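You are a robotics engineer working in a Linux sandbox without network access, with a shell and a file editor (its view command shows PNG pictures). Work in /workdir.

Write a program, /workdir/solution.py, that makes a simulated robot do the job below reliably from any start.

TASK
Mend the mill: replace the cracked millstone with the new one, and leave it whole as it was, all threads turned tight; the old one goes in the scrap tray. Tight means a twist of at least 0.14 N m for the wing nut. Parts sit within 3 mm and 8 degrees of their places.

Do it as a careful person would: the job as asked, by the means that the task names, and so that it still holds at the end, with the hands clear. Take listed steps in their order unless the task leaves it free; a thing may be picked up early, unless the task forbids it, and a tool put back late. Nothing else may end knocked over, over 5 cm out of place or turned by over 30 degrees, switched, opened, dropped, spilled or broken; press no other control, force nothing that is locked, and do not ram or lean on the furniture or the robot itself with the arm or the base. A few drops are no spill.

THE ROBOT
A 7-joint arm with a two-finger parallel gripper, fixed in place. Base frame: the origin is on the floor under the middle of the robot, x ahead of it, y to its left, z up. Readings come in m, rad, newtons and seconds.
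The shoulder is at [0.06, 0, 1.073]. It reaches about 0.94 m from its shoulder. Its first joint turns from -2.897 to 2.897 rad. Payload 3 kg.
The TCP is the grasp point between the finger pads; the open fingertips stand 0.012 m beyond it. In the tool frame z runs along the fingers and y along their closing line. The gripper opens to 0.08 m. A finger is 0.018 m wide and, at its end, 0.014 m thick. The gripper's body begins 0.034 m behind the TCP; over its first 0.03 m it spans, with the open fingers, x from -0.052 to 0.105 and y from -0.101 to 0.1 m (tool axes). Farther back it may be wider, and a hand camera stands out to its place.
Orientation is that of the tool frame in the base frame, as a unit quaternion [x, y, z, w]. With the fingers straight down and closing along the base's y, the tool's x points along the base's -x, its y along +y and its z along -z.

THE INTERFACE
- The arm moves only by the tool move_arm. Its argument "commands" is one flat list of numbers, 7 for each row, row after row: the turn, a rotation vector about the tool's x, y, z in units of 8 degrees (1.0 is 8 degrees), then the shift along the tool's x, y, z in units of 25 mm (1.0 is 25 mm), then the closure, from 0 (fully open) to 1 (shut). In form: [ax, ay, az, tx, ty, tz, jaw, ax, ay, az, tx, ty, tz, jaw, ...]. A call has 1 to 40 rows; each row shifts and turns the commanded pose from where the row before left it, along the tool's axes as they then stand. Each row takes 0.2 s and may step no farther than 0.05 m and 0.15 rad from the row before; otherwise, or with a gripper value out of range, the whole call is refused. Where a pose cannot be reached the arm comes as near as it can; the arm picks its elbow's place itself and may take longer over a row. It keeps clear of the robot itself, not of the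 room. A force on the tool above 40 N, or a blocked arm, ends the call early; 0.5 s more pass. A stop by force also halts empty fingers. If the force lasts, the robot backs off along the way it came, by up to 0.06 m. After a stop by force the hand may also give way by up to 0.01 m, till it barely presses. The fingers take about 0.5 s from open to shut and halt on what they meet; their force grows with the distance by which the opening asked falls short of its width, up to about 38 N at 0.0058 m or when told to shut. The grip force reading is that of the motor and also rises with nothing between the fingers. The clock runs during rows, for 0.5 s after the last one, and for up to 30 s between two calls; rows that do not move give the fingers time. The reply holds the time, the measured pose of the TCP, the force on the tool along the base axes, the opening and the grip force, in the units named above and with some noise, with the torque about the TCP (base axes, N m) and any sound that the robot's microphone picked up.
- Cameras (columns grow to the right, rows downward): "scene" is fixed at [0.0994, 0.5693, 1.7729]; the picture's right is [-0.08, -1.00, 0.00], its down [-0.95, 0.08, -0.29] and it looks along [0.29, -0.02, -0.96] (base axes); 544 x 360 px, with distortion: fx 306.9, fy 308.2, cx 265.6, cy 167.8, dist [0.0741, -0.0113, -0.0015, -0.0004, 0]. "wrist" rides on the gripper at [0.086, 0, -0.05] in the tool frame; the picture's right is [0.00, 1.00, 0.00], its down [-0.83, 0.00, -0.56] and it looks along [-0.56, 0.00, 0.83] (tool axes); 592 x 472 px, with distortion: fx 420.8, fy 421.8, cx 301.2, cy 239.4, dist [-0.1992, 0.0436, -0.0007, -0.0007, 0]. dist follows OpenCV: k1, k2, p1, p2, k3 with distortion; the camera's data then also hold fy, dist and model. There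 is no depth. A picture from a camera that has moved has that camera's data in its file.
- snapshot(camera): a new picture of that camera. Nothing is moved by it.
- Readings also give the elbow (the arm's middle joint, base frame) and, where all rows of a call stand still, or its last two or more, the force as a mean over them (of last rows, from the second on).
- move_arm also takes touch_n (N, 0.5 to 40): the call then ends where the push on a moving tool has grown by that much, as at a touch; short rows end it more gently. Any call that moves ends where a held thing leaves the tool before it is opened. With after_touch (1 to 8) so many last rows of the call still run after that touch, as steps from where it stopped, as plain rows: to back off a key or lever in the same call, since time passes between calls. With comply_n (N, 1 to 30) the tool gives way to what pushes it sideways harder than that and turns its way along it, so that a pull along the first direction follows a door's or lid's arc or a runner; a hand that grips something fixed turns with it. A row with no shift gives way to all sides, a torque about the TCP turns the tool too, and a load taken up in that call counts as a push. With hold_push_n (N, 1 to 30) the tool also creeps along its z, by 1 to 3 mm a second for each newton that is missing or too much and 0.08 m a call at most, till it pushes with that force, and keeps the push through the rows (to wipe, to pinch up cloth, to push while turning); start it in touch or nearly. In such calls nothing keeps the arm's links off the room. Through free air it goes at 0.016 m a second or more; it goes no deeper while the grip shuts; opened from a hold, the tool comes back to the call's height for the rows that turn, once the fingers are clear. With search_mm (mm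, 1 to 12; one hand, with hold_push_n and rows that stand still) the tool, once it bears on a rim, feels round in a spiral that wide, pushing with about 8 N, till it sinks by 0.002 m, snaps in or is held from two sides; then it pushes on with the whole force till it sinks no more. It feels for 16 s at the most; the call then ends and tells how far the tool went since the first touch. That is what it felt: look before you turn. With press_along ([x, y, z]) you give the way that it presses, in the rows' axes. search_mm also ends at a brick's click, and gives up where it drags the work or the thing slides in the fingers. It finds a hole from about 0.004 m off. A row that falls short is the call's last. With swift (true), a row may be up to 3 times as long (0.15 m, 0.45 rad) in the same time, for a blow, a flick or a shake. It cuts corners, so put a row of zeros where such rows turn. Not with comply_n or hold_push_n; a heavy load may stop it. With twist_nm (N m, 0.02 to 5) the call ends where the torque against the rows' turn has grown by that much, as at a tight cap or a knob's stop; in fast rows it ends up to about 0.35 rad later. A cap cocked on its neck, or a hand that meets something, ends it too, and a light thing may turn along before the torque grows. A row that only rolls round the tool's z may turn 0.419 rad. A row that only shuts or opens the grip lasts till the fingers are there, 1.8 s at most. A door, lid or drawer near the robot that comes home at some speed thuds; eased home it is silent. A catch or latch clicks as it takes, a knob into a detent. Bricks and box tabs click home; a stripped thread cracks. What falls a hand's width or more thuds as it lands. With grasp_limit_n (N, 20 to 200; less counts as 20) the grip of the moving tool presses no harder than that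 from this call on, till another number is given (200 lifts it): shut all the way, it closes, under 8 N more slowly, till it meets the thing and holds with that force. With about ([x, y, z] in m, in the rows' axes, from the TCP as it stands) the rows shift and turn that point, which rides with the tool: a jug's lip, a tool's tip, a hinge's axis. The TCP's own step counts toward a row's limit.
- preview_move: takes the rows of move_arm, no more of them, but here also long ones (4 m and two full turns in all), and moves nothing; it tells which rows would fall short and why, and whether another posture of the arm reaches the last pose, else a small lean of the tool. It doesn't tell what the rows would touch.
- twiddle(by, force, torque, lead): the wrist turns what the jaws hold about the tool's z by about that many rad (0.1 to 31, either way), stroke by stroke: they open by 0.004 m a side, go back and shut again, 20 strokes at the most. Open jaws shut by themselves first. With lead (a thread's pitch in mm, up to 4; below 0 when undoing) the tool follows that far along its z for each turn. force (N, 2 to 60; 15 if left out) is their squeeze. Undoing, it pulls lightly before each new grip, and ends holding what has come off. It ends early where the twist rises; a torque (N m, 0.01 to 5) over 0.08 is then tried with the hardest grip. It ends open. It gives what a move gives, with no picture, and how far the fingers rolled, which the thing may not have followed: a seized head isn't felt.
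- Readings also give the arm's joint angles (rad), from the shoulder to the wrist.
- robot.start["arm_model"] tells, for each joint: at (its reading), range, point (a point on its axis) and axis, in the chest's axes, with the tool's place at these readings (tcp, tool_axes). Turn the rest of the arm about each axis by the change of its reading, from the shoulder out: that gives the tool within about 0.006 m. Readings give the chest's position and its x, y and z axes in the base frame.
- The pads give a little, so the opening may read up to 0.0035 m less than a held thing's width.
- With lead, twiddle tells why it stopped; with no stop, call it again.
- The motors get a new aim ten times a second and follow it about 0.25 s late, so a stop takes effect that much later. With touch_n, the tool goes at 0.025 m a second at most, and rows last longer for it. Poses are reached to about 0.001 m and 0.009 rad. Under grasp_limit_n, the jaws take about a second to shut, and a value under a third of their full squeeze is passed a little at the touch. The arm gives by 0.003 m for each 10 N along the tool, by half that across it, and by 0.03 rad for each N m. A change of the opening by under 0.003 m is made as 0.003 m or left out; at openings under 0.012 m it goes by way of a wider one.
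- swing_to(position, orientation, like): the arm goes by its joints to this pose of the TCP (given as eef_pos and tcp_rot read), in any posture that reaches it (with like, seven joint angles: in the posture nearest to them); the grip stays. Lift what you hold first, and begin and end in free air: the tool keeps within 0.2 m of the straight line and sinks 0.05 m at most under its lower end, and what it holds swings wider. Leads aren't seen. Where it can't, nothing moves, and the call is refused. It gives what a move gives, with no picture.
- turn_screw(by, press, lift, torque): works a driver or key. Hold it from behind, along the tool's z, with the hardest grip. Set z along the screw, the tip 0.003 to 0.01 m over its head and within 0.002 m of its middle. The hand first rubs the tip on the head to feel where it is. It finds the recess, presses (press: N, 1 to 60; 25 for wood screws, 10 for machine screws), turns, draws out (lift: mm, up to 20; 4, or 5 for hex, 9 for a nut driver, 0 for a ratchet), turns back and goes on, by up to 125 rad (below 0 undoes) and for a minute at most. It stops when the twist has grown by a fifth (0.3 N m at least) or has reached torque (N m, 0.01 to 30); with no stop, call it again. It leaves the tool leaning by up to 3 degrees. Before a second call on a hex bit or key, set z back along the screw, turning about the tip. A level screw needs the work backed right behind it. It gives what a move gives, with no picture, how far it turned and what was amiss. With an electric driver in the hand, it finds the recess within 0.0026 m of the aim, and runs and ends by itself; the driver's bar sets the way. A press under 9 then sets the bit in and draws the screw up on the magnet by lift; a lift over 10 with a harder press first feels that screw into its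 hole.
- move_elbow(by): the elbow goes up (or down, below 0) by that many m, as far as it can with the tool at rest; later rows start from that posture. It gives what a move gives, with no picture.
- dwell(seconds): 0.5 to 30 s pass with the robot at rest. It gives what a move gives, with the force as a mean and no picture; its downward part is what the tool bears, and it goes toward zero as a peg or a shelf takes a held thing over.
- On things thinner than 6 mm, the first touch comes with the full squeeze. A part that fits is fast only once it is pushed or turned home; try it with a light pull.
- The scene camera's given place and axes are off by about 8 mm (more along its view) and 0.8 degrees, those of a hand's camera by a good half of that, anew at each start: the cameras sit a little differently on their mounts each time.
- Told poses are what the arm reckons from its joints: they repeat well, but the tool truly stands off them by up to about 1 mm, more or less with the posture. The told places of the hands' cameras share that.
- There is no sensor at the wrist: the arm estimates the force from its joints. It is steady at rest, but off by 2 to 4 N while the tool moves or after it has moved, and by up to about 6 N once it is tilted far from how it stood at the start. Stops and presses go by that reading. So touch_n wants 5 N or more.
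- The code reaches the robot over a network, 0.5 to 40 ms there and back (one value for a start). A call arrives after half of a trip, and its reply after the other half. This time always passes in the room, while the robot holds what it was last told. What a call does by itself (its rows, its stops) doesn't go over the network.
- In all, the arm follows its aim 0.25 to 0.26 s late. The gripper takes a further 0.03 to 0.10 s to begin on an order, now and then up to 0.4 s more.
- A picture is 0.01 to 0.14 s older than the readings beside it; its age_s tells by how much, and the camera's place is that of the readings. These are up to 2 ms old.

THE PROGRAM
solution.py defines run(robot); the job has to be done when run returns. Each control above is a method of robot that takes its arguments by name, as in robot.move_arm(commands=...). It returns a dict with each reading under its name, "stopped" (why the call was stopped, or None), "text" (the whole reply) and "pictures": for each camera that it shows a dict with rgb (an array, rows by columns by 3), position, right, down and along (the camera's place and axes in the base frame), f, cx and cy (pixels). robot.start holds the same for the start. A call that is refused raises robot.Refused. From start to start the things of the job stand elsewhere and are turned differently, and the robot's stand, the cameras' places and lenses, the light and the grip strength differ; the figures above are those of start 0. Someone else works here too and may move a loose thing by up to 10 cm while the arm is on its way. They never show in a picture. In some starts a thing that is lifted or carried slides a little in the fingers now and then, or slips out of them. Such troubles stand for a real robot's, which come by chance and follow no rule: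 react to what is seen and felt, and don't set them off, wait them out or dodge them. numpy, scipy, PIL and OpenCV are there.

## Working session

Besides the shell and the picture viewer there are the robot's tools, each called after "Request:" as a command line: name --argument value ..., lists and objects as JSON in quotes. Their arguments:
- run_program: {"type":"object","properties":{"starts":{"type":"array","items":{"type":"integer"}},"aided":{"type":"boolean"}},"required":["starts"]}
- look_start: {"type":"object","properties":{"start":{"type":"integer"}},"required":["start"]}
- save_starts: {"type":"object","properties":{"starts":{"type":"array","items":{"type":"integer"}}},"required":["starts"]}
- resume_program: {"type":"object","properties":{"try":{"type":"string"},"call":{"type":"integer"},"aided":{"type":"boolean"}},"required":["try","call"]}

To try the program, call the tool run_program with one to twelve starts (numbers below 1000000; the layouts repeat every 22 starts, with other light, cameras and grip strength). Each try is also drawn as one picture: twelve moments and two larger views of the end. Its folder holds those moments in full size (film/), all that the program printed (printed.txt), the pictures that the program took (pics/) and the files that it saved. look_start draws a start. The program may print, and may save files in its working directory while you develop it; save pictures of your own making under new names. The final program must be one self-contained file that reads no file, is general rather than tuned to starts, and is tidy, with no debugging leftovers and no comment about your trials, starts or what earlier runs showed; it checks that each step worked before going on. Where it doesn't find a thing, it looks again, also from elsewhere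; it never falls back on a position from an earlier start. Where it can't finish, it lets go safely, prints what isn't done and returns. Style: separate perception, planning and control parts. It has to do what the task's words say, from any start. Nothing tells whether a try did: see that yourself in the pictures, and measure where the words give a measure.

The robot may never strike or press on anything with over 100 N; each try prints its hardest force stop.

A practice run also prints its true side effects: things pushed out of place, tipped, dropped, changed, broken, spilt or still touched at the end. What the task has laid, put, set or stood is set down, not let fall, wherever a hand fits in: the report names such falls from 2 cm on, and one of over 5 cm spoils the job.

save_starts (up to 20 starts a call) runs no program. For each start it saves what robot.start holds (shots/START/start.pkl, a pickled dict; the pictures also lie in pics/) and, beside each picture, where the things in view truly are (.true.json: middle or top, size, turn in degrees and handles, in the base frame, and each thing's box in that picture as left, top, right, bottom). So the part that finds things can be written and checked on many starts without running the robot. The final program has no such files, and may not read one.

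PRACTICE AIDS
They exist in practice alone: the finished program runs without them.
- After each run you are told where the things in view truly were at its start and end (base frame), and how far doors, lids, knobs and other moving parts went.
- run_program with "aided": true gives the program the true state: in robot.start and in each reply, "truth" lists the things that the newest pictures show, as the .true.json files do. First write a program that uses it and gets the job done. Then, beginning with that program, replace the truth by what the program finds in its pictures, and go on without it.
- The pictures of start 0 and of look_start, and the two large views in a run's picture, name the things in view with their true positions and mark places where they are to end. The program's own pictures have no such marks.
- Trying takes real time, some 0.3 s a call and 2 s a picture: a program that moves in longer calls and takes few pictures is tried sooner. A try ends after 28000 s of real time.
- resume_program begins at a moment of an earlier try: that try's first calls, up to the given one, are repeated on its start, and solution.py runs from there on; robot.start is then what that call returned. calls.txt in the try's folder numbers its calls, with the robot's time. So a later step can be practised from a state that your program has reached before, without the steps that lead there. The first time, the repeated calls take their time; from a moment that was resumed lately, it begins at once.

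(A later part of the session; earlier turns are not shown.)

```bash
cd /workdir; cat src/65_nut.py src/70_job.py; cat dev/shim.py
```

```text
class Wrench:
    """Turns the wing nut on the spindle by half-turn strokes of the wrist."""

    TIGHT = 0.7     # N m; well over what the task asks and the reading's noise
    STUCK = 1.3     # N m; more would drag the mill round

    def __init__(self, handler):
        self.handler, self.arm, self.world = handler, handler.arm, handler.world
        self.nut = handler.world.nut
        self.height, self.twists = None, []

    def angle(self, yaw):
        """A yaw of the hand, counted from the middle of the wrist's range."""
        return wrap(yaw - bearing(self.world.mill.position) - rad(228))

    def tool(self, height, angle):
        return self.world.on_spindle(height, angle - self.angle(0)) @ self.nut.grasps[0].tool

    def reach(self):
        nut = self.nut
        self.handler.reach(nut, min(nut.grasps, key=lambda grasp: abs(self.angle(yaw_of(nut.pose @ grasp.tool)))))
        self.height = self.world.height(nut)

    def stroke(self, end, step, limit):
        """Grip the nut and turn it along its thread, step by step, till the hand is at the angle end.

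        The steps get small as the nut begins to resist; it stops short, and tells so, at over limit (N m).
        """
        angle = self.angle(yaw_of(self.arm.aim))
        self.handler.move(self.tool(self.height, angle))
        self.twists.append(self.arm.twist)
        self.arm.grip(0)
        if abs(self.arm.gap - self.handler.grasp.width) > 0.005:
            self.give_up('the fingers missed the wing nut')
        resistance = 0
        while abs(end - angle) > rad(1):
            most = step if resistance < limit / 5 else step / 3
            change = np.clip(end - angle, -most, most)
            angle, self.height = angle + change, max(self.height + change * PITCH / (2 * np.pi), self.nut.seat)
            if not self.arm.move(self.tool(self.height, angle), roll=0.25) or self.arm.gap < 0.002:
                self.give_up('the fingers lost the wing nut')
            self.nut.pose = self.arm.pose @ invert(self.handler.grasp.tool)
            resistance = -np.sign(change) * (self.arm.twist - np.median(self.twists))
            if resistance > limit:
                self.arm.grip(self.handler.grasp.opening)
                return False
            self.twists.append(self.arm.twist)
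        return True

    def give_up(self, reason):
        self.arm.grip(self.handler.grasp.opening)
        self.nut.seen = False
        raise Setback(reason)

    def wind_back(self, end):
        """Open the fingers and turn the empty hand back to the angle end."""
        self.arm.grip(self.handler.grasp.opening)
        angles = np.linspace(self.angle(yaw_of(self.arm.aim)), end, 3)
        self.handler.move(*[self.tool(self.height, angle) for angle in angles], roll=0.3)

    def is_loose(self):
        """Whether the gripped nut follows a light pull."""
        aim, start = self.arm.aim, self.arm.pose
        self.arm.move(shifted(aim, 0.004 * UP), stride=0.002)
        rise = self.arm.pose[2, 3] - start[2, 3]
        self.arm.move(aim, stride=0.002)
        return rise > 0.0025

    def undo(self):
        """Unscrew the nut; it ends in the hand."""
        self.reach()
        for _ in range(24):
            if not self.stroke(np.pi / 2, rad(45), self.STUCK):
                raise Setback('the wing nut does not turn')
            if self.height > THREAD_TOP - 0.002 and self.is_loose():
                self.handler.close(self.nut)
                self.world.crank.pose = drooping(self.world.crank.pose, CRANK_DROOP - tilt_of(self.world.crank.pose))
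                return
            self.wind_back(-np.pi / 2)
        raise Setback('the wing nut does not come off')

    def start(self):
        """Set the held nut on the thread and let go of it."""
        yaw = yaw_of(self.tool(0, np.pi / 2) @ self.world.grip)
        self.handler.thread(self.nut, THREAD_TOP, [yaw], self.world.mill)
        self.handler.release()
        self.height = THREAD_TOP

    def run_down(self):
        """Screw the nut down till it is within a turn of its seat; the fingers are around it and end open."""
        while self.height > self.nut.seat + PITCH and self.stroke(-np.pi / 2, rad(12), self.TIGHT):
            self.wind_back(np.pi / 2)

    def tighten(self):
        """Screw the nut on till it resists; the fingers end open."""
        self.reach()
        for _ in range(8):
            if not self.stroke(-np.pi / 2, rad(6), self.TIGHT):
                return
            self.wind_back(np.pi / 2)
        raise Setback('the wing nut turns on without getting tight')


# ---------------------------------------------------------------- the job

class Job:
    """The steps of the repair; each can start over from whatever state a setback has left."""

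    def __init__(self, robot):
        self.handler = Handler(robot)
        self.wrench = Wrench(self.handler)
        self.world, self.eyes, self.planner = self.handler.world, self.handler.eyes, self.handler.planner

    def steps(self):
        world = self.world
        return [('find the mill, the new stone and the tray', self.survey),
                ('take off the wing nut', lambda: self.take_off(world.nut)),
                ('take off the crank', lambda: self.take_off(world.crank)),
                ('take off the runner', lambda: self.take_off(world.runner)),
                ('put the cracked stone in the scrap tray', self.scrap),
                ('fit the new stone', lambda: self.fit(world.new, [0, -20, 20])),
                ('fit the runner', lambda: self.fit(world.runner, [0])),
                ('fit the crank', lambda: self.fit(world.crank, [0])),
                ('screw on the wing nut', self.screw_on),
                ('turn the crank to where it stood', self.align_crank),
                ('turn the wing nut tight', self.tighten),
                ('draw the hand back', self.draw_back)]

    def view_from(self, pose):
        self.handler.travel(pose)
        return self.handler.look()

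    def survey(self):
        world, whole, views = self.world, self.world.whole_mill(), []
        for thing in world.standing():
            thing.seen = False
        for pose in self.planner.sweep(self.eyes.scene_bearing()):
            views.append(self.view_from(pose))
            if len(views) >= 3 and self.eyes.pick_out(views, whole):
                break
        else:
            raise Setback('the mill is nowhere to be seen')
        self.eyes.calibrate([self.view_from(pose) for pose in self.planner.round_the_mill(whole.position)], whole)
        self.planner.ground = Ground(views, world.bodies())
        fitting, world.leaflet.pose = self.planner.ground.notch(world.leaflet.shape.corners()[:, 0].max())
        world.leaflet.seen = fitting > 0.6
        for thing in (world.tray, world.new):
            if not self.eyes.pick_out(views, thing):
                thing.pose = shifted(world.mill.pose, -0.15 * heading(bearing(world.mill.position)))
            thing.seen &= tilt_of(thing.pose) < rad(7)      # how else it lies takes a closer look
            self.handler.find(thing)

    def take_off(self, part):
        world, handler = self.world, self.handler
        handler.find(part)
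        if part in world.mounted():
            if part is world.nut:
                self.wrench.undo()
            else:
                handler.take(part)
            handler.park()
        self.attempt('clear the mill', self.clear_mill, 2)

    def clear_mill(self):
        """Move the parts that have fallen on or beside the mill to free places, as far as the hand gets at them."""
        world = self.world
        for part in (world.runner, world.crank, world.nut):
            if part not in world.mounted() and world.floor(part.middle, part, 0.04) > TABLE + 0.01:
                self.handler.find(part)
                if self.planner.rescue(part):
                    self.handler.fetch(part)

    def scrap(self):
        world, handler, opening = self.world, self.handler, 0.068
        handler.find(world.old)
        if not world.scrapped():
            handler.take(world.old)
            handler.find(world.tray)
            handler.travel(handler.holding(self.planner.in_tray(world.old, opening)))
            view = handler.look()
            self.eyes.measure_grip(view, handler.grasp)
            handler.confirm(world.tray, view)
            handler.lower(world.old, self.planner.in_tray(world.old, opening, [yaw_of(world.old.pose)]), opening)
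        if not world.scrapped():
            raise Setback('the cracked stone is not in the tray')
        self.attempt('clear the mill', self.clear_mill, 2)

    def fit(self, part, offsets):
        """Seat a part in line with the mill, trying these offsets (degrees) in turn till its key takes."""
        world, handler = self.world, self.handler
        yaw, bearer = yaw_of(world.mill.pose), world.runner if part is world.crank else world.mill
        yaw += wrap(yaw_of(bearer.pose) - yaw, bearer.symmetry)
        handler.take(part, None if part is world.new else yaw)
        handler.thread(part, part.seat, self.planner.seating(part, yaw, rad(offsets)), bearer)
        if part is world.crank:
            handler.feel(handler.holding(world.on_spindle(part.seat, yaw + CRANK_LEAD)))
        handler.release()
        handler.withdraw(above(handler.arm.pose))
        handler.confirm(part)
        if world.height(part) > part.seat + 0.0045:
            raise Setback(f'the {part.name} is not on its seat')

    def screw_on(self):
        world, handler, nut = self.world, self.handler, self.world.nut
        handler.find(nut)
        if nut in world.mounted():
            self.wrench.reach()
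        else:
            handler.take(nut)
            self.wrench.start()
        self.wrench.run_down()
        handler.withdraw(above(handler.arm.pose))
        handler.confirm(nut)
        if world.height(nut) > nut.seat + 0.004:
            raise Setback('the wing nut has not gone down its thread')
        world.crank.pose = world.on_spindle(world.crank.seat, yaw_of(world.mill.pose))

    def align_crank(self):
        world, handler, crank = self.world, self.handler, self.world.crank
        handler.find(crank)
        handler.reach(crank, self.planner.cranking(CRANK_LEAD))
        for _ in range(3):
            angle = wrap(yaw_of(world.mill.pose) + rad(2) - yaw_of(crank.pose))
            if abs(angle) < rad(2):
                break
            handler.close(crank)
            handler.feel(turned(handler.arm.aim, angle * UP, world.mill.position))
            handler.release()
            handler.confirm(crank)
        handler.withdraw(above(handler.arm.pose))

    def tighten(self):
        world, handler, nut = self.world, self.handler, self.world.nut
        handler.find(nut)
        self.wrench.tighten()
        handler.withdraw(above(handler.arm.pose))
        handler.confirm(nut)
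        if world.height(nut) > nut.seat + 0.002:
            raise Setback('the wing nut is not down on the crank')

    def draw_back(self):
        self.handler.travel(self.planner.sweep(self.eyes.scene_bearing())[0])

    def attempt(self, name, step, times=16):
        """Carry out a step, starting over after each setback; tells whether it worked."""
        for _ in range(times):
            try:
                if self.world.held:
                    self.handler.park()
                step()
                return True
            except (Setback, self.handler.arm.robot.Refused) as setback:
                print(f'{name}: {setback}')
        return False


def run(robot):
    job = Job(robot)
    steps = job.steps()
    for number, (name, step) in enumerate(steps):
        if not job.attempt(name, step):
            job.attempt(*steps[-1])
            print('Not done:', '; '.join(name for name, _ in steps[number:]))
            return
    print('The mill is mended.')


# ================= dev shim
import pickle, time, builtins, traceback
_log = open('log.txt', 'w')
def L(*a):
    print(*a, file=_log); _log.flush()
def mm(v): return '[' + ' '.join('%.1f' % x for x in np.ravel(v) * 1000) + ']'
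def dg(v): return '[' + ' '.join('%.1f' % x for x in np.degrees(np.ravel(v))) + ']'
_print = builtins.print
def print(*a, **k):
    _print(*a, **k)
    if 'file' not in k: _print('#####', *a, file=_log)
class Spy:
    def __init__(s, robot):
        s.r = robot; s.start = robot.start; s.Refused = robot.Refused; s.n = 0; s.calls = 0; s.truth = None; s.t = 0; s.job = None
    def __getattr__(s, name):
        f = getattr(s.r, name)
        def call(**k):
            try: r = f(**k)
            except s.Refused as e:
                L('   refused', name, e, np.round(k.get('like', []), 2)); raise
            s.calls += 1
            if name == 'snapshot':
                d = dict(r['pictures'][k['camera']]); s.truth = d['truth'] = r.get('truth'); d['gap'] = s.job.handler.arm.gap
                d['corr'] = s.job.eyes.mount.correction; d['told'] = s.job.eyes.mount.told; d['chroma'] = s.job.eyes.table_chroma
                w = s.job.world; d['world'] = {t.name: (t.pose, t.seen) for t in (w.mill, w.tray, w.leaflet, *w.parts)}; d['held'] = w.held and w.held.name; d['grip'] = w.grip
                d['rgb'] = cv2.imencode('.png', d['rgb'])[1]
                pickle.dump(d, open('%03d.pkl' % s.n, 'wb')); L('c%d pic %03d' % (s.calls, s.n)); s.n += 1
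            else:
                s.t = r['time_s']; o = {a: b for a, b in k.items() if a not in ('commands', 'position', 'orientation', 'like')}
                L('c%d t%.1f %s%s%s p%s g%.1f F%s Mz%.2f %s %s %s' % (s.calls, s.t, name[:5], len(k.get('commands', [])) // 7 or '', o or '', mm(r['eef_pos']), r['finger_gap'] * 1e3,
                  np.round(r['wrist_force']).astype(int).tolist(), r['moment'][2], np.round(r['joint angles'], 2).tolist() if name == 'swing_to' else 'q3 %.2f q7 %.2f' % (r['joint angles'][2], r['joint angles'][6]), r['stopped'] or '', r.get('heard') or ''))
            return r
        return call
_NAMES = {'mill': 'seed mill foot', 'new stone': 'new millstone', 'cracked stone': 'cracked millstone', 'runner': 'runner stone', 'crank': 'mill crank', 'wing nut': 'wing nut', 'scrap tray': 'scrap tray'}
_MID = {'mill': [0, 0, .075], 'new stone': [0, 0, .01], 'cracked stone': [0, 0, .01], 'runner': [0, 0, .014], 'crank': [.0415, 0, .024], 'wing nut': [0, 0, .0122], 'scrap tray': [0, 0, .004]}
_run = run
RESUME = None
def EXPERIMENT(job): pass
def run(robot):
    spy = Spy(robot)
    if RESUME:
        spy.start = dict(spy.start); spy.start['pictures'] = {c: robot.snapshot(camera=c)['pictures'][c] for c in ('wrist', 'scene')}
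    acc = Eyes.accept
    def accept(self, thing, seen):
        ok = acc(self, thing, seen); tr = ''
        for x in (spy.truth or []):
            if x['name'] == _NAMES.get(thing.name):
                c = x.get('centre', x.get('top')); tr = 'ERR %s yaw %s truetilt %s' % (mm(carry(seen.pose, _MID[thing.name]) - c), dg(wrap(yaw_of(seen.pose) - rad(x['yaw']), thing.symmetry)), x.get('tilt'))
        g = ''
        if thing is self.world.held:
            e = pose_error(invert(spy.job.handler.arm.pose) @ seen.pose, invert(spy.job.handler.grasp.tool)); g = 'slip %s %s' % (mm(e[:3]), dg(e[3:]))
        L('      SEE %s q%.2f %s yaw%s tilt%s %s %s %s' % (thing.name, seen.quality, mm(seen.pose[:3, 3]), dg(yaw_of(seen.pose)), dg(tilt_of(seen.pose)), tr, g, '' if ok else 'REJECTED'))
        return ok
    Eyes.accept = accept
    att = Job.attempt
    def attempt(self, name, step, *a):
        L('=====', name); return att(self, name, step, *a)
    Job.attempt = attempt
    ini = Job.__init__
    def init(self, r):
        spy.job = self; ini(self, r)
    Job.__init__ = init
    if RESUME:
        stp = Job.steps
        def steps(self):
            import base64, zlib
            d = pickle.loads(zlib.decompress(base64.b64decode(RESUME))); w = self.world
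            self.eyes.mount.told = d['told']; self.eyes.mount.correction = d['corr']; self.eyes.table_chroma = d['chroma']
            for t in (w.mill, w.tray, w.leaflet, *w.parts):
                t.pose, t.seen = d['world'][t.name]
                if t.name in d['lost']: t.seen = False
            g = self.planner.ground = Ground([], []); g.room = d['room']
            self.handler.arm.opening = min(OPEN, self.handler.arm.gap)
            return EXPERIMENT(self) or stp(self)[d['step']:]
        Job.steps = steps
    try:
        _run(spy)
    except Exception:
        L(traceback.format_exc()); raise
```

```bash
cd /workdir; cat src/30_view.py src/35_find.py
```

```text
# ---------------------------------------------------------------- perception

def camera_pose(picture):
    axes = np.column_stack([picture['right'], picture['down'], picture['along']])
    return frame(picture['position'], turn(turn_vector(axes)))


def chroma(rgb):
    logs = np.log(rgb.astype(np.float32) + 6)
    return logs[..., [0, 2]] - logs[..., [1]]


def commonest_chroma(rgb):
    values = chroma(cv2.blur(rgb, (5, 5)))[::3, ::3].reshape(-1, 2)
    counts, first, second = np.histogram2d(*values.T, bins=60, range=[[-1.5, 1.5]] * 2)
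    row, column = np.unravel_index(cv2.blur(counts, (3, 3)).argmax(), counts.shape)
    return np.array([first[row], second[column]]) + 0.025


class Mount:
    """How the hand camera sits on the tool: as told, and the correction found by calibration."""

    def __init__(self, told):
        self.told = told
        self.correction = np.eye(4)


class View:
    """One picture of the hand camera, with its colours scaled so that the table is (1, 1, 1)."""

    def __init__(self, picture, mount, table_chroma, gap):
        self.mount = mount
        self.told = camera_pose(picture)
        self.tool = self.told @ invert(mount.told)
        self.fingers = finger_shape(round(gap, 3))
        self.focal = np.array([picture['f'], picture['fy']])
        self.centre = np.array([picture['cx'], picture['cy']])
        self.lens = np.array(picture['dist'], float)
        rgb = np.asarray(picture['rgb'])
        self.size = np.array(rgb.shape[1::-1])
        smooth = cv2.GaussianBlur(rgb, (0, 0), 1.2)
        alike = length(chroma(smooth) - table_chroma) < 0.2
        table = np.median(smooth[alike] if alike.sum() > 500 else smooth.reshape(-1, 3), axis=0)
        self.image = cv2.GaussianBlur(rgb.astype(np.float32), (0, 0), 0.6) * np.float32(1 / table[1])
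        self.colour = (smooth / table).astype(np.float32)
        self._gradients = {}

    @property
    def camera(self):
        return self.told @ self.mount.correction

    @property
    def eye(self):
        return self.camera[:3, 3]

    def gradients(self, step):
        """The colour's change across and down the picture, over about step pixels."""
        if step not in self._gradients:
            smooth = cv2.GaussianBlur(self.image, (0, 0), 0.55 * step)
            self._gradients[step] = [cv2.Sobel(smooth, -1, *order, scale=step / 8) for order in ((1, 0), (0, 1))]
        return self._gradients[step]

    def project(self, points):
        """Pixels of base-frame points; those far outside the picture get a place off it."""
        local = carry(invert(self.camera), points)
        depth = np.maximum(local[..., 2], 1e-3)
        x, y = np.clip(local[..., 0] / depth, -1.2, 1.2), np.clip(local[..., 1] / depth, -1.2, 1.2)
        k1, k2, p1, p2, k3 = self.lens
        square = x * x + y * y
        scale = 1 + square * (k1 + square * (k2 + square * k3))
        bent = np.stack([x * scale + 2 * p1 * x * y + p2 * (square + 2 * x * x),
                         y * scale + p1 * (square + 2 * y * y) + 2 * p2 * x * y], -1)
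        return bent * self.focal + self.centre

    def on_level(self, pixels, z):
        """Where the rays through these pixels meet the level plane at height z."""
        matrix = np.array([[self.focal[0], 0, self.centre[0]], [0, self.focal[1], self.centre[1]], [0, 0, 1]])
        flat = cv2.undistortPoints(np.array(pixels, float).reshape(-1, 1, 2), matrix, self.lens)[:, 0]
        rays = np.column_stack([flat, np.ones(len(flat))]) @ self.camera[:3, :3].T
        return self.eye + rays * ((z - self.eye[2]) / np.minimum(rays[:, 2], -1e-3))[:, None]

    def mask(self, colour):
        """The pixels of a colour, judged against that of the table."""
        red, green, blue = np.moveaxis(self.colour + 0.04, -1, 0)
        warm, cold = red / green, blue / green
        return {'table': (warm < 1.22) & (np.abs(cold - 1) < 0.2),
                'tan': (warm > 1.6) & (warm < 2.6) & (cold > 0.5) & (cold < 0.82),
                'yellow': (warm < 2.4) & (cold < 0.56),
                'grey': (warm > 1.25) & (warm < 1.9) & (cold > 0.8),
                'white': (warm > 1.25) & (warm < 1.9) & (cold > 0.76) & (green > 0.75)}[colour]

    def silhouette(self, solids):
        """The pixels that convex solids take up; each is given by its corners in the base frame."""
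        cover = np.zeros(self.size[::-1], np.uint8)
        for corners in solids:
            points = corners[:, None] + (corners - corners[:, None]) * np.linspace(0, 0.5, 4)[:, None, None, None]
            points = points[(points - self.eye) @ self.camera[:3, 2] > 0.01]
            if len(points):
                cv2.fillConvexPoly(cover, cv2.convexHull(self.project(points).astype(np.int32)), 1)
        return cover

    def covered(self, bodies, flat=0.018):
        """The pixels on or near the fingers and these bodies, but for solids that are no higher than flat."""
        solids = [carry(pose, corners) for shape, pose in [(self.fingers, self.tool), *bodies] for corners, _ in shape.solids]
        cover = self.silhouette(corners for corners in solids if corners[:, 2].max() > TABLE + flat)
        return cv2.dilate(cover, np.ones((9, 9))) > 0

    def filled(self, shape, pose):
        """The share of a shape's silhouette that shows neither the table nor the fingers."""
        cover = self.silhouette(carry(pose, corners) for corners, _ in shape.solids) > 0
        return (cover & ~self.mask('table') & ~self.covered([])).sum() / max(cover.sum(), 1)

    def shows(self, mask, points):
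        """Which points lie in the picture on the pixels of a mask."""
        pixels = self.project(points)
        inside = self.inside(pixels)
        columns, rows = (pixels * inside[..., None]).round().astype(int).T
        return inside & mask[rows, columns].T

    def inside(self, pixels, border=3):
        return np.all((pixels > border) & (pixels < self.size - 1 - border), -1)

    def sees(self, points, others=()):
        """Which points lie in the picture and behind neither the fingers nor the other things."""
        seen = self.inside(self.project(points))
        for shape, pose in [(self.fingers, self.tool), *others]:
            back = invert(pose)
            seen[seen] = ~shape.hides(carry(back, points[seen]), carry(back, self.eye), 0.001)
        return seen

    def edges(self, shape, pose, others=()):
        """The visible edge samples of a shape at a pose, in the shape's frame."""
        eye = carry(invert(pose), self.eye)
        marks = shape.edges(eye)
        marks = marks[~shape.hides(marks[:, :3], eye, -0.0005)]
        return marks[self.sees(carry(pose, marks[:, :3]), others)]

    def normals(self, points, tangents):
        """Pixels of edge samples and the unit steps across the edges toward their inner sides."""
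        pixels = self.project(points)
        run = self.project(points + 1e-4 * tangents) - pixels
        return pixels, run[..., ::-1] * [1, -1] / (length(run)[..., None] + 1e-9)


def sample(image, pixels):
    pixels = np.asarray(pixels, np.float32)
    return cv2.remap(image, pixels[..., 0], pixels[..., 1], cv2.INTER_LINEAR, borderMode=cv2.BORDER_REPLICATE)


def contrast(change, signs):
    """How strongly colour steps (last axis) speak for edges of the given signs."""
    return np.where(signs == 0, length(change) / np.sqrt(3), (signs * change.mean(-1)).clip(0))


def match_edges(view, shape, pose, reach, others=()):
    """For each visible edge sample, the step in pixels to the likeliest picture edge within reach.

    Returns the points, the steps, how a point's motion changes its step, and the edges' strengths.
    """
    marks = view.edges(shape, pose, others)
    points = carry(pose, marks[:, :3])
    if len(marks) == 0:
        return points, np.zeros(0), np.zeros((0, 3)), np.zeros(0)
    pixels, normals = view.normals(points, marks[:, 3:6] @ pose[:3, :3].T)
    steps = np.arange(-np.ceil(reach) - 2, np.ceil(reach) + 2.1, 0.5)
    across = pixels[:, None] + steps[:, None] * normals[:, None]
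    along = normals[:, None, ::-1] * [1, -1]
    profile = sum(sample(view.image, across + side * along) for side in (-1, 0, 1)) / 3
    strength = contrast(profile[:, 3:] - profile[:, :-3], marks[:, 6:])
    steps = (steps[3:] + steps[:-3])[1:-1] / 2
    before, here, after = strength[:, :-2], strength[:, 1:-1], strength[:, 2:]
    merit = np.sqrt(here) * np.exp(-(steps / reach) ** 2) * ((here >= before) & (here > after))
    best = np.arange(len(marks)), merit.argmax(1)
    bend = np.minimum(before[best] - 2 * here[best] + after[best], -1e-6)
    offsets = steps[best[1]] + (0.25 * (before[best] - after[best]) / bend).clip(-0.5, 0.5)
    slopes = np.column_stack([((view.project(points + 1e-5 * axis) - pixels) * normals).sum(1) / 1e-5
                              for axis in np.eye(3)])
    return points, offsets, slopes, np.where(merit[best] > 0, (here[best] - 0.015) / 0.04, 0).clip(0, 1)


def edge_weights(offsets, strengths, reach):
    return strengths / (1 + (offsets / (0.35 * reach)) ** 2) ** 2


Sighting = collections.namedtuple('Sighting', 'pose quality evidence information', defaults=(0.0, -np.inf, None))
LIKELY, SURE, PLAIN = 0.52, 0.72, 0.8     # qualities of a sighting


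def fit(view, shape, guess, spread, others=(), start=None, reaches=(5, 4, 3, 2, 2)):
    """The pose near guess whose edges lie best on the picture's; its quality is the share that do.

    Its evidence also grows with their number, so that a pose gains nothing by hiding them.
    spread tells how far the pose may differ: shifts along and turns about the base axes.
    """
    pose, prior = guess if start is None else start, 1 / np.square(spread)
    for reach in reaches:
        points, offsets, slopes, strengths = match_edges(view, shape, pose, reach, others)
        if len(points) < 20:
            return Sighting(pose)
        rates = np.hstack([slopes, np.cross(points - pose[:3, 3], slopes)])
        change = np.zeros(6)
        for _ in range(3):
            weighted = rates.T * edge_weights(offsets - rates @ change, strengths, reach) * 4 / reach ** 2
            information = weighted @ rates + np.diag(prior)
            change = np.linalg.solve(information, weighted @ offsets - prior * pose_error(pose, guess))
        pose = nudged(pose, change)
    quality = float(np.mean(strengths * (np.abs(offsets - rates @ change) < 1.2)))
    return Sighting(pose, quality, (quality - 0.35) * np.sqrt(len(points)), information)


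def slide(view, shape, pose, spread, others):
    """Slide a shape's outline over the picture; returns (score, pose) for the places where it matches."""
    marks = view.edges(shape, pose, others)
    if len(marks) < 20:
        return []
    weight = np.sqrt(len(marks))
    marks = marks[np.linspace(0, len(marks) - 1, min(len(marks), 240)).astype(int)]
    points = carry(pose, marks[:, :3])
    pixels, normals = view.normals(points, marks[:, 3:6] @ pose[:3, :3].T)
    middle = points.mean(0)
    rates = (view.project(middle + 1e-4 * np.eye(3)) - view.project(middle)).T / 1e-4 * spread[:3]
    radius = 2.5 * np.linalg.norm(rates, 2)
    step = int(np.clip(radius / 14, 2, 4))
    axis = np.arange(-(radius // step) - 1, radius // step + 2) * step
    grid = np.stack(np.meshgrid(axis, axis), -1).reshape(-1, 2)
    across, down = (sample(gradient, pixels + grid[:, None]) for gradient in view.gradients(step))
    strength = contrast(across * normals[:, :1] + down * normals[:, 1:], marks[:, 6])
    scores = (weight * (strength / (strength + 0.08) - 0.2).mean(1)).astype(np.float32)
    peaks = np.flatnonzero(scores >= cv2.dilate(scores.reshape(len(axis), -1), np.ones((3, 3))).ravel())
    back = np.linalg.pinv(rates) * np.array(spread[:3])[:, None]
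    return [(scores[peak], shifted(pose, back @ grid[peak])) for peak in peaks[np.argsort(-scores[peaks])[:3]]]


def locate(view, shape, guesses, spread, others=(), tries=4):
    """The best sighting of a shape that lies within spread of one of the guessed poses."""
    best, starts = Sighting(guesses[0]), zip(guesses, guesses)
    for _ in range(2):
        places = [(score, place, guess) for start, guess in starts
                  for score, place in slide(view, shape, start, spread, others)]
        starts = []
        for _, place, guess in sorted(places, key=lambda entry: -entry[0])[:tries]:
            seen = fit(view, shape, guess, spread, others, place)
            if seen.evidence > best.evidence:
                best, starts = seen, [(seen.pose, guess)]
    return best


def calibrate(mount, sightings, guess):
    """Correct the camera's mount so that sightings (view, seen) of one thing agree; returns its pose."""
    information = np.diag(1 / np.square([0.05, 0.05, 0.001, 0.001, 0.001, 1] + [0.005, 0.005, 0.008] + [0.01] * 3))
    pull = -information @ np.r_[np.zeros(6), pose_error(mount.correction, np.eye(4))]
    for view, seen in sightings:
        axes = view.told[:3, :3]
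        lever = np.cross(axes.T, seen.pose[:3, 3] - view.eye).T
        rates = np.hstack([np.eye(6), -np.block([[axes, lever], [np.zeros((3, 3)), axes]])])
        weight = np.linalg.inv(np.linalg.inv(seen.information) + np.diag(np.square([0.0003] * 3 + [0.002] * 3)))
        information += rates.T @ weight @ rates
        pull += rates.T @ weight @ pose_error(seen.pose, guess)
    change = np.linalg.solve(information, pull)
    mount.correction = nudged(mount.correction, change[6:])
    return nudged(guess, change[:6])


def spot(view, thing, world, bodies):
    """Pixels amid patches that have the thing's colour and about its size, the likeliest first."""
    ground = view.mask('table') | view.mask('tan') | view.mask('yellow')
    regions = [~view.covered(bodies), ~view.covered(bodies, 0)]     # it may touch a flat body of its own colour
    if thing in world.parts:
        bowl = view.silhouette([world.bowl()]) > 0
        regions.append(bowl & ~view.covered(world.bodies(thing, world.mill)))
        ground |= bowl
    height, found = TABLE + thing.spot[2], []
    for region in regions:
        mask = cv2.morphologyEx((view.mask(thing.colour) & region).astype(np.uint8), cv2.MORPH_OPEN, np.ones((3, 3)))
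        mask = cv2.morphologyEx(mask, cv2.MORPH_CLOSE, np.ones((5, 5)))
        for outline in cv2.findContours(mask, cv2.RETR_EXTERNAL, cv2.CHAIN_APPROX_NONE)[0]:
            moments = cv2.moments(cv2.convexHull(view.on_level(outline[:, 0], height)[:, :2].astype(np.float32)))
            if len(outline) < 12 or not thing.area / 5 < moments['m00'] < thing.area * 5:
                continue
            place = np.array([moments['m10'] / moments['m00'], moments['m01'] / moments['m00'], height])
            patch = cv2.fillConvexPoly(np.zeros_like(mask), cv2.convexHull(outline), 1)
            around = cv2.dilate(patch, np.ones((19, 19))) > cv2.dilate(patch, np.ones((11, 11)))
            if (around.any() and ground[around].mean() > 0.35 and apart(place, SHOULDER) < 1.0
                    and all(apart(place, other) > 0.01 for _, other in found)):
                found.append((abs(np.log(moments['m00'] / thing.area)) - ground[around].mean(), place))
    return [view.project(place) for _, place in sorted(found, key=lambda entry: entry[0])]


def recognise(view, thing, pixel, world, bodies):
    """The best sighting of a thing at a pixel from spot: at rest on one of the level floors, or else tumbled."""
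    off = 0.004 + 0.06 * np.sqrt(thing.area)

    def floors_near(points):
        return {world.floor(point, thing, margin) for point in points for margin in (-0.015, 0.015)}

    def sighting(floor, poses, spread, *more):
        middles = np.array([carry(pose, thing.spot) for pose in poses]) + floor * UP
        shifts = view.on_level(np.tile(pixel, (len(poses), 1)), middles[:, 2]) - middles + floor * UP
        seen = locate(view, thing.shape, [*map(shifted, poses, shifts), *more], [off, off, *spread], bodies, 6)
        if floor not in floors_near([carry(seen.pose, thing.spot)]):
            return Sighting(thing.pose)
        trust = np.clip(view.filled(thing.shape, seen.pose) / 0.6, 0.01, 1)
        return seen._replace(quality=seen.quality * trust, evidence=seen.evidence * trust)

    best = Sighting(thing.pose)
    floors = floors_near(view.on_level([pixel] * 3, TABLE + np.array([0.01, 0.03, 0.09])))
    for rest in thing.rests:
        period, tilt = (thing.symmetry, 0.01) if abs(rest[2, 2]) > 0.99 else (2 * np.pi, 0.03)
        poses = [upright(0 * UP, yaw) @ rest for yaw in np.arange(0, period - 1e-6, rad(10))]
        for floor in floors:
            best = max(best, sighting(floor, poses, [0.001, tilt, tilt, 0.15]), key=lambda seen: seen.evidence)
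        if best.quality > PLAIN:
            return best
    for floor in floors if isinstance(thing, Part) else []:
        poses = [thing.resting(frame(axes=axes), 0) for axes in Rotation.random(500, 0).as_matrix()]
        seen = sighting(floor, poses, [0.008, 0.2, 0.2, 0.2], best.pose)
        if seen.quality > max(SURE, best.quality + 0.06) and seen.evidence > best.evidence:
            best = seen
    return best


class Ground:
    """A map of the table top: where the views show it bare, and where they show something else."""

    CELL = 0.006

    def __init__(self, views, bodies):
        self.points = self._grid(1.2) + TABLE * UP
        self.bare, self.taken = np.zeros((2, *self.points.shape[:2]), bool)
        for view in views:
            table = view.mask('table')
            self.bare |= view.shows(table & ~view.covered([]), self.points)
            self.taken |= view.shows(~table & ~view.covered(bodies), self.points)
        self.taken &= ~self.bare
        self.room = self.CELL * cv2.distanceTransform(cv2.medianBlur(self.bare.astype(np.uint8), 3), cv2.DIST_L2, 5)

    def _grid(self, half_size):
        axis = np.arange(-(half_size // self.CELL), half_size // self.CELL + 1) * self.CELL
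        return np.stack([*np.meshgrid(axis, axis), np.zeros((len(axis), len(axis)))], -1)

    def block(self, point):
        """Note that something now lies near this point."""
        self.room = np.minimum(self.room, apart(self.points, point) - 0.06)

    def notch(self, half_width):
        """Where a board of this width stands across the view: (how well it fits, its lower edge's pose)."""
        evidence = self.bare.astype(np.float32) - self.taken
        places = []
        for yaw in rad(np.arange(0, 360, 2)):
            x, y, _ = np.moveaxis(self._grid(half_width + 0.05) @ turn(UP * yaw), -1, 0)
            front, back = (-0.03 < y) & (y < 0), (0 < y) & (y < 0.03)
            within, beside = np.abs(x) < half_width, np.abs(np.abs(x) - half_width - 0.02) < 0.02
            pattern = 1.0 * (within & front) - (within & back) + 4.0 * (beside & back)
            scores = cv2.filter2D(evidence, -1, pattern / np.abs(pattern).sum())
            places.append((scores.max(), upright(self.points.reshape(-1, 3)[scores.argmax()], yaw)))
        return max(places, key=lambda place: place[0])
```

```bash
cd /workdir; cat src/38_eyes.py src/40_kinematics.py; cat dev/resume.py dev/dv.py dev/ed.py; ls runs | tail -20; ls runs/039* | head -30
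```

```text
class Eyes:
    """Takes pictures with the hand camera and keeps the world's poses up to date from them."""

    def __init__(self, robot, world):
        self.robot, self.world = robot, world
        self.mount = Mount(invert(tool_pose(robot.start)) @ camera_pose(robot.start['pictures']['wrist']))
        self.table_chroma = None

    def scene_bearing(self):
        """The direction in which the fixed camera looks at the table."""
        position, along = camera_pose(self.robot.start['pictures']['scene'])[:3, [3, 2]].T
        return bearing(position + along * (TABLE - position[2]) / along[2])

    def look(self, gap):
        picture = self.robot.snapshot(camera='wrist')['pictures']['wrist']
        if self.table_chroma is None:
            self.table_chroma = commonest_chroma(np.asarray(picture['rgb']))
        view = View(picture, self.mount, self.table_chroma, gap)
        if self.world.held:
            self.world.held.pose = view.tool @ self.world.grip
        return view

    def others(self, thing):
        """All that can hide the thing, a part in the hand included."""
        held = self.world.held
        return self.world.bodies(thing) + ([(held.shape, held.pose)] if held not in (None, thing) else [])

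    def accept(self, thing, seen):
        """Take a good enough sighting as the thing's pose; the mill takes its parts along."""
        if seen.quality < LIKELY:
            return False
        if thing is self.world.mill:
            for part in self.world.mounted():
                part.pose = seen.pose @ invert(thing.pose) @ part.pose
        thing.pose, thing.seen = seen.pose, True
        return True

    def calibrate(self, views, whole):
        """Correct the camera's mount from views of the whole mill, and place the mill and its parts."""
        for size in (0.009, 0.005, 0.002, 0.001):
            sightings = [(view, locate(view, whole.shape, [whole.pose], [size] * 3 + [3 * size] * 3)) for view in views]
            sightings = [(view, seen) for view, seen in sightings if seen.quality >= LIKELY]
            if len(sightings) < 3:
                raise Setback('the mill is not where it was first seen')
            whole.pose = calibrate(self.mount, sightings, whole.pose)
        if sum(length(seen.pose[:3, 3] - whole.position) < 0.002 for _, seen in sightings) < len(views):
            raise Setback('the views of the mill do not agree')
        mill = self.world.mill
        mill.pose, mill.seen = upright(whole.position, yaw_of(whole.pose)), True
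        for part in self.world.stack:
            part.pose, part.seen = self.world.on_spindle(part.seat, yaw_of(mill.pose)), True

    def pick_out(self, views, thing):
        """Look for a thing wherever the views show the table; a sighting in full view counts most."""
        others, best, best_score = self.others(thing), Sighting(thing.pose), 0
        for view in views:
            for pixel in spot(view, thing, self.world, others)[:3]:
                if best_score < SURE:
                    seen = recognise(view, thing, pixel, self.world, others)
                    score = seen.quality * view.inside(view.project(carry(seen.pose, thing.shape.corners()))).mean()
                    if score > best_score:
                        best, best_score = seen, score
        if thing is self.world.mill and abs(wrap(yaw_of(best.pose) - yaw_of(thing.pose))) > np.pi / 2:
            best = best._replace(pose=best.pose @ upright(0 * UP, np.pi))
        if thing is self.world.old and tilt_of(best.pose) > np.pi / 2:      # it may go either way up
            best = best._replace(pose=best.pose @ frame(2 * thing.spot, turn([np.pi, 0, 0])))
        return self.accept(thing, best)

    def follow(self, view, thing):
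        """Refine the pose of a thing that should still be about where it was; tells whether it is."""
        turns = np.linspace(-1, 1, 11) * min(0.45 * thing.symmetry, rad(20))
        if thing in self.world.mounted():
            heights = {self.world.height(thing), thing.seat}
            turns = np.arange(0, np.pi, rad(10)) if thing is self.world.nut else turns
            return self._on_spindle(view, thing, heights, yaw_of(thing.pose) + turns)
        guesses = [turned(thing.pose, angle * UP, thing.position) for angle in turns]
        steady = thing is self.world.mill
        spread = [0.002, 0.002, 1e-4, 1e-4, 1e-4, 0.02] if steady else [0.004, 0.004, 0.0005, 0.005, 0.005, 0.1]
        return self.accept(thing, locate(view, thing.shape, guesses, spread, self.others(thing)))

    def _on_spindle(self, view, part, heights, yaws):
        guesses = [self.world.on_spindle(height, yaw) for height in heights for yaw in yaws]
        tilt = 0.005
        if part is self.world.crank:
            guesses, tilt = [drooping(guess, angle) for guess in guesses for angle in rad([1, 6, 12])], 0.04
        spread = [0.001, 0.001, 0.003, tilt, tilt, 0.1]
        return self.accept(part, locate(view, part.shape, guesses, spread, self.others(part), 8))

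    def search(self, view, thing):
        """Look for a missing thing: on the spindle if it was near it, and on all that lies below."""
        world = self.world
        if thing in world.parts and apart(thing.position, world.mill.position) < 0.05:
            if not self.follow(view, world.mill):
                self.pick_out([view], world.mill)
            heights = np.arange(thing.seat, SPINDLE_TIP, 0.006)[:3]
            if self._on_spindle(view, thing, heights, np.arange(0, thing.symmetry, rad(8))):
                return True
        return self.pick_out([view], thing)

    def measure_grip(self, view, grasp):
        """Find how the held part sits in the fingers; tells whether it could be seen there."""
        part = self.world.held
        meant = view.tool @ invert(grasp.tool)
        guesses = [part.pose] + [shifted(turned(meant, meant[:3, :3] @ play, view.tool[:3, 3]), -slid * UP)
                                 for play in part.play for slid in (0, 0.004, 0.008, 0.013, 0.018)]
        seen = locate(view, part.shape, guesses, [0.002, 0.002, 0.002, 0.04, 0.04, 0.1], self.others(part), 8)
        if self.accept(part, seen):
            self.world.grip = invert(view.tool) @ part.pose
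        return seen.quality >= LIKELY

    def is_bare(self, view, point):
        """Whether nothing but the table shows around a point on it."""
        around = point + np.vstack([radius * heading(np.arange(24) * np.pi / 12) for radius in (0.02, 0.04, 0.06)])
        return view.shows(~view.mask('table') & ~view.covered(self.others(None)), around).mean() < 0.1


# ---------------------------------------------------------------- planning

class Kinematics:
    """The arm's model; it works on many postures at once."""

    SWIVELS = np.arange(-1.6, 1.7, 0.4)

    def __init__(self, start):
        model = start['arm_model']
        chest = frame(start['chest position'], np.transpose(start['chest axes']))
        self.zero = np.array(model['at'])
        self.low, self.high = np.transpose(model['range'])
        self.low[3:6], self.high[4] = (0.5, -2.1, 0.1), 2.1     # keeps the elbow up and the wrist from flipping
        self.points = carry(chest, model['point'])
        self.axes = (model['axis'] / length(model['axis'])[:, None]) @ chest[:3, :3].T
        self.tool = chest @ frame(model['tcp'], np.transpose(model['tool_axes']))

    def forward(self, joints):
        """Tool poses, and a point on each joint's axis with its direction."""
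        pose, step = np.tile(np.eye(4), (2, len(joints), 1, 1))
        points, axes = [], []
        for point, axis, angles in zip(self.points, self.axes, (joints - self.zero).T):
            points.append(pose[:, :3, :3] @ point + pose[:, :3, 3])
            axes.append(pose[:, :3, :3] @ axis)
            step[:, :3, :3] = turn(np.outer(angles, axis))
            step[:, :3, 3] = point - step[:, :3, :3] @ point
            pose = pose @ step
        return pose @ self.tool, np.stack(points, 1), np.stack(axes, 1)

    def solve(self, poses, joints, rounds):
        """Postures near joints that reach the poses, the third joint held, and their room to the limits."""
        for _ in range(rounds):
            tools, points, axes = self.forward(joints)
            errors = np.hstack([poses[:, :3, 3] - tools[:, :3, 3],
                                0.3 * turn_vector(poses[:, :3, :3] @ tools[:, :3, :3].swapaxes(1, 2))])
            rates = np.concatenate([np.cross(axes, tools[:, None, :3, 3] - points), 0.3 * axes], 2)
            rates[:, 2] = 0
            steps = np.linalg.solve(rates @ rates.swapaxes(1, 2) + 2e-4 * np.eye(7), rates @ errors[..., None])[..., 0]
            joints = joints + steps * 0.4 / np.abs(steps).max(1, keepdims=True).clip(0.4)
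        middle = (self.low + self.high) / 2
        joints = middle + wrap(joints - middle)
        room = np.minimum(joints - self.low, self.high - joints).min(1)
        return joints, np.where(length(errors) < 0.001, room, -1)

    def postures(self, stages):
        """For each series of nearby poses (stage, series), its easiest postures and the strain in them."""
        stages = np.repeat(stages, len(self.SWIVELS), 1)
        swivels = np.resize(self.SWIVELS, stages.shape[1])
        azimuths, across = bearing(stages[0, :, :3, 3]), stages[0, :, :3, 1]
        rolls = azimuths - np.arctan2(across[:, 1], across[:, 0]) + np.pi / 2
        seeds = np.column_stack(np.broadcast_arrays(azimuths - 0.7 * swivels, 0.3, swivels, 1.9, 0, 1, rolls))
        postures, rooms = [], []
        for stage in stages:
            joints, room = self.solve(stage, postures[-1] if postures else seeds, 8 if postures else 16)
            steady = np.abs(joints - postures[-1]).max(1) < 1.5 if postures else True
            postures.append(joints)
            rooms.append(np.where(steady, room, -1))
        room = np.min(rooms, 0)
        strain = np.where(room > 0.03, 0.05 / room.clip(0.03, 0.5) + 0.3 * swivels ** 2, np.inf)
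        best = strain.reshape(-1, len(self.SWIVELS)).argmin(1) + np.arange(0, len(strain), len(self.SWIVELS))
        return np.array(postures)[:, best], strain[best]


# usage: resume.py run_folder pic step [lost names...]  -> appends the state to solution.py
exec(open('/workdir/dev/dv.py').read())
import base64,zlib
r='/workdir/runs/'+sys.argv[1];v=pic(r+'/%03d.pkl'%int(sys.argv[2]));d=v.d
vs=[pic(r+'/%03d.pkl'%i) for i in range(3)]
for x in vs:x.mount=v.mount
w=pic(r+'/008.pkl').world;w.tray.seen=w.new.seen=w.leaflet.seen=False
st=dict(told=d['told'],corr=d['corr'],chroma=d['chroma'],world=d['world'],room=Ground(vs,w.bodies()).room,step=int(sys.argv[3]),lost=sys.argv[4:])
open('/workdir/solution.py','a').write('\nRESUME = %r\n'%base64.b64encode(zlib.compress(pickle.dumps(st))))
import pickle,glob,sys,time,os
_src=''.join(open(f).read() for f in sorted(glob.glob('/workdir/src/*.py')))
exec(compile(_src,'src','exec'))
np.set_printoptions(precision=4,suppress=True,linewidth=170)
def truth(d,name):
    t=d['truth']
    if isinstance(t,dict):t=t['things']
    for x in t:
        if x['name']==name and 'centre' in x:return x
def mount_of(s):
    st=pickle.load(open(f'/workdir/shots/{s}/start.pkl','rb'));p=st['pictures']['wrist']
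    tool=frame(st['eef_pos'],Rotation.from_quat(st['tcp_rot']).as_matrix())
    m=Mount(invert(tool)@camera_pose(p));m.chroma=commonest_chroma(p['rgb']);return m
def load(f,m):
    d=pickle.load(open(f,'rb'));v=View(d,m,m.chroma,d['gap']);v.d=d;v.name=f[-28:];return v
def overlay(v,bodies,scale=2,crop=None,gam=0.8,text=''):
    im=(255*(v.d['rgb'][:,:,::-1]/255.)**gam).astype(np.uint8)
    P=[]
    for i,(sh,T) in enumerate(bodies):
        m=v.edges(sh,T,bodies[i+1:]);P.append(v.project(carry(T,m[:,:3])))
    x0=y0=0;sx=scale
    if crop:
        A=np.vstack(P) if sum(map(len,P)) else np.array([[0,0],[592,472.]]);c=(A.max(0)+A.min(0))/2;h=max((A.max(0)-A.min(0)).max()/2+12,20);sx=crop/2/h;x0,y0=c-h
        im=cv2.warpAffine(im,np.array([[sx,0,-sx*x0],[0,sx,-sx*y0]]),(crop,crop),flags=cv2.INTER_CUBIC)
    else:im=cv2.warpAffine(im,np.array([[sx,0,0],[0,sx,0.]]),(int(592*sx),int(472*sx)),flags=cv2.INTER_CUBIC)
    for k,p in enumerate(P):
        for x,y in p:cv2.circle(im,(int((x-x0)*sx*8),int((y-y0)*sx*8)),10,[(255,0,255),(0,255,0),(255,0,0),(0,0,255)][k%4],-1,cv2.LINE_AA,3)
    cv2.putText(im,getattr(v,'name','')+' '+text,(3,14),0,0.45,(0,255,255),1)
    return im
def sheet(ims,cols,out='/workdir/dev/a.png'):
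    ims=list(ims)
    while len(ims)%cols:ims.append(np.zeros_like(ims[0]))
    cv2.imwrite(out,np.vstack([np.hstack(ims[i:i+cols]) for i in range(0,len(ims),cols)]))
def fitdims(make,dims,obs,free=None,spread=[.01]*3+[.1]*3,reaches=(6,5,4,3,3,2,2,2),sig=0.003,mounts=()):
    """obs: list of [views, pose, others(, spread)]; joint GN on dims + poses"""
    dims=dict(dims);free=free or list(dims);nd=len(free);d0=np.array([dims[k] for k in free]);g=[o[1] for o in obs]
    for reach in reaches:
        sh=make(**dims);N=nd+6*len(obs)+6*len(mounts);H=np.zeros((N,N));b=np.zeros(N)
        H[:nd,:nd]=np.eye(nd)/sig**2;b[:nd]=(d0-[dims[k] for k in free])/sig**2
        for j,mm in enumerate(mounts):
            ms=nd+6*len(obs)+6*j+np.arange(6);pr=1/np.square([.005]*3+[.01]*3);H[ms,ms]+=pr;b[ms]-=pr*pose_error(mm.correction,np.eye(4))
        alts=[make(**{**dims,k:dims[k]+2e-6}) for k in free]
        for i,o in enumerate(obs):
            sl=np.r_[np.arange(nd),nd+6*i+np.arange(6)];pr=1/np.square(o[3] if len(o)>3 else spread)
            H[sl[nd:],sl[nd:]]+=pr;b[sl[nd:]]-=pr*pose_error(o[1],g[i])
            for v in o[0]:
                T=o[1];pts,off,slo,st=match_edges(v,sh,T,reach,o[2]);eye=carry(invert(T),v.eye)
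                if len(pts)==0:continue
                loc=carry(invert(T),pts);J=[]
                from scipy.spatial import cKDTree
                for al in alts:
                    E=al.edges(eye)[:,:3];dd,ix=cKDTree(E).query(loc);dv=(E[ix]-loc)/2e-6;dv[dd>2e-5]=0
                    J.append((dv@T[:3,:3].T*slo).sum(1))
                J=J+[slo,np.cross(pts-T[:3,3],slo)];s2=sl
                if v.mount in mounts:
                    ax=v.told[:3,:3];J+=[-slo@ax,-np.cross(pts-v.eye,slo)@ax];s2=np.r_[sl,nd+6*len(obs)+6*list(mounts).index(v.mount)+np.arange(6)]
                J=np.column_stack(J);W=J.T*edge_weights(off,st,reach)*2/reach**2
                H[np.ix_(s2,s2)]+=W@J;b[s2]+=W@off
        x=np.linalg.solve(H,b)
        for k,dx in zip(free,x):dims[k]+=dx
        for i,o in enumerate(obs):o[1]=nudged(o[1],x[nd+6*i:nd+6*i+6])
        for j,mm in enumerate(mounts):mm.correction=nudged(mm.correction,x[nd+6*len(obs)+6*j:][:6])
    sd=np.sqrt(np.diag(np.linalg.inv(H)))
    print(' '.join(f'{k}={dims[k]:.5f}({sd[i]*1e3:.2f})' for i,k in enumerate(free)))
    return dims
import json
def tr(s,name):
    fs=glob.glob(f'/workdir/shots/{s}/pics/*.true.json')+glob.glob(f'/workdir/shots/{(s+22)%44}/pics/*.true.json')
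    for f in fs:
        for x in json.load(open(f))['things']:
            if x['name']==name:x.setdefault('centre',x.get('top'));return x
    return dict(centre=[0,0,0],yaw=0)
def pic(f):
    """a picture logged by the shim, with its world"""
    d=pickle.load(open(f,'rb'));d['rgb']=cv2.imdecode(d['rgb'],1);m=Mount(d['told']);m.correction=d['corr']
    d['chroma']=commonest_chroma(d['rgb']) if d['chroma'] is None else d['chroma'];v=View(d,m,d['chroma'],d['gap']);v.d=d;v.name=f[-22:]
    w=World()
    for t in (w.mill,w.tray,w.leaflet,*w.parts):
        t.pose,t.seen=d['world'][t.name]
        if t.name==d['held']:w.held=t
    w.grip=d['grip'];v.world=w;return v
def eyes_of(v):
    e=Eyes.__new__(Eyes);e.world=v.world;e.mount=v.mount;e.table_chroma=v.d['chroma'];return e
def start_of(s):return pickle.load(open(f'/workdir/shots/{s}/start.pkl','rb'))
def sub(f,a,b):
    f='/workdir/'+('' if '/' in f else 'src/')+f;s=open(f).read();assert s.count(a)==1,(f,a,s.count(a));open(f,'w').write(s.replace(a,b))
def between(f,a,b,new):
    f='/workdir/'+('' if '/' in f else 'src/')+f;s=open(f).read();i=s.index(a);j=s.index(b,i+1) if b else len(s);open(f,'w').write(s[:i]+new+s[j:])
033_start23
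033_start25
033_start26
033_start31
033_start33
033_start34
034_start34
035_start25
036_start0
036_start1
036_start3
036_start9
037_start8
038_start1
039_start46
039_start48
039_start49
039_start50
039_start51
039_start59
runs/039_start46:
000.pkl
001.pkl
002.pkl
003.pkl
004.pkl
005.pkl
006.pkl
007.pkl
008.pkl
009.pkl
010.pkl
011.pkl
012.pkl
013.pkl
014.pkl
015.pkl
016.pkl
017.pkl
018.pkl
019.pkl
020.pkl
021.pkl
022.pkl
023.pkl
024.pkl
025.pkl
026.pkl
027.pkl
028.pkl
```

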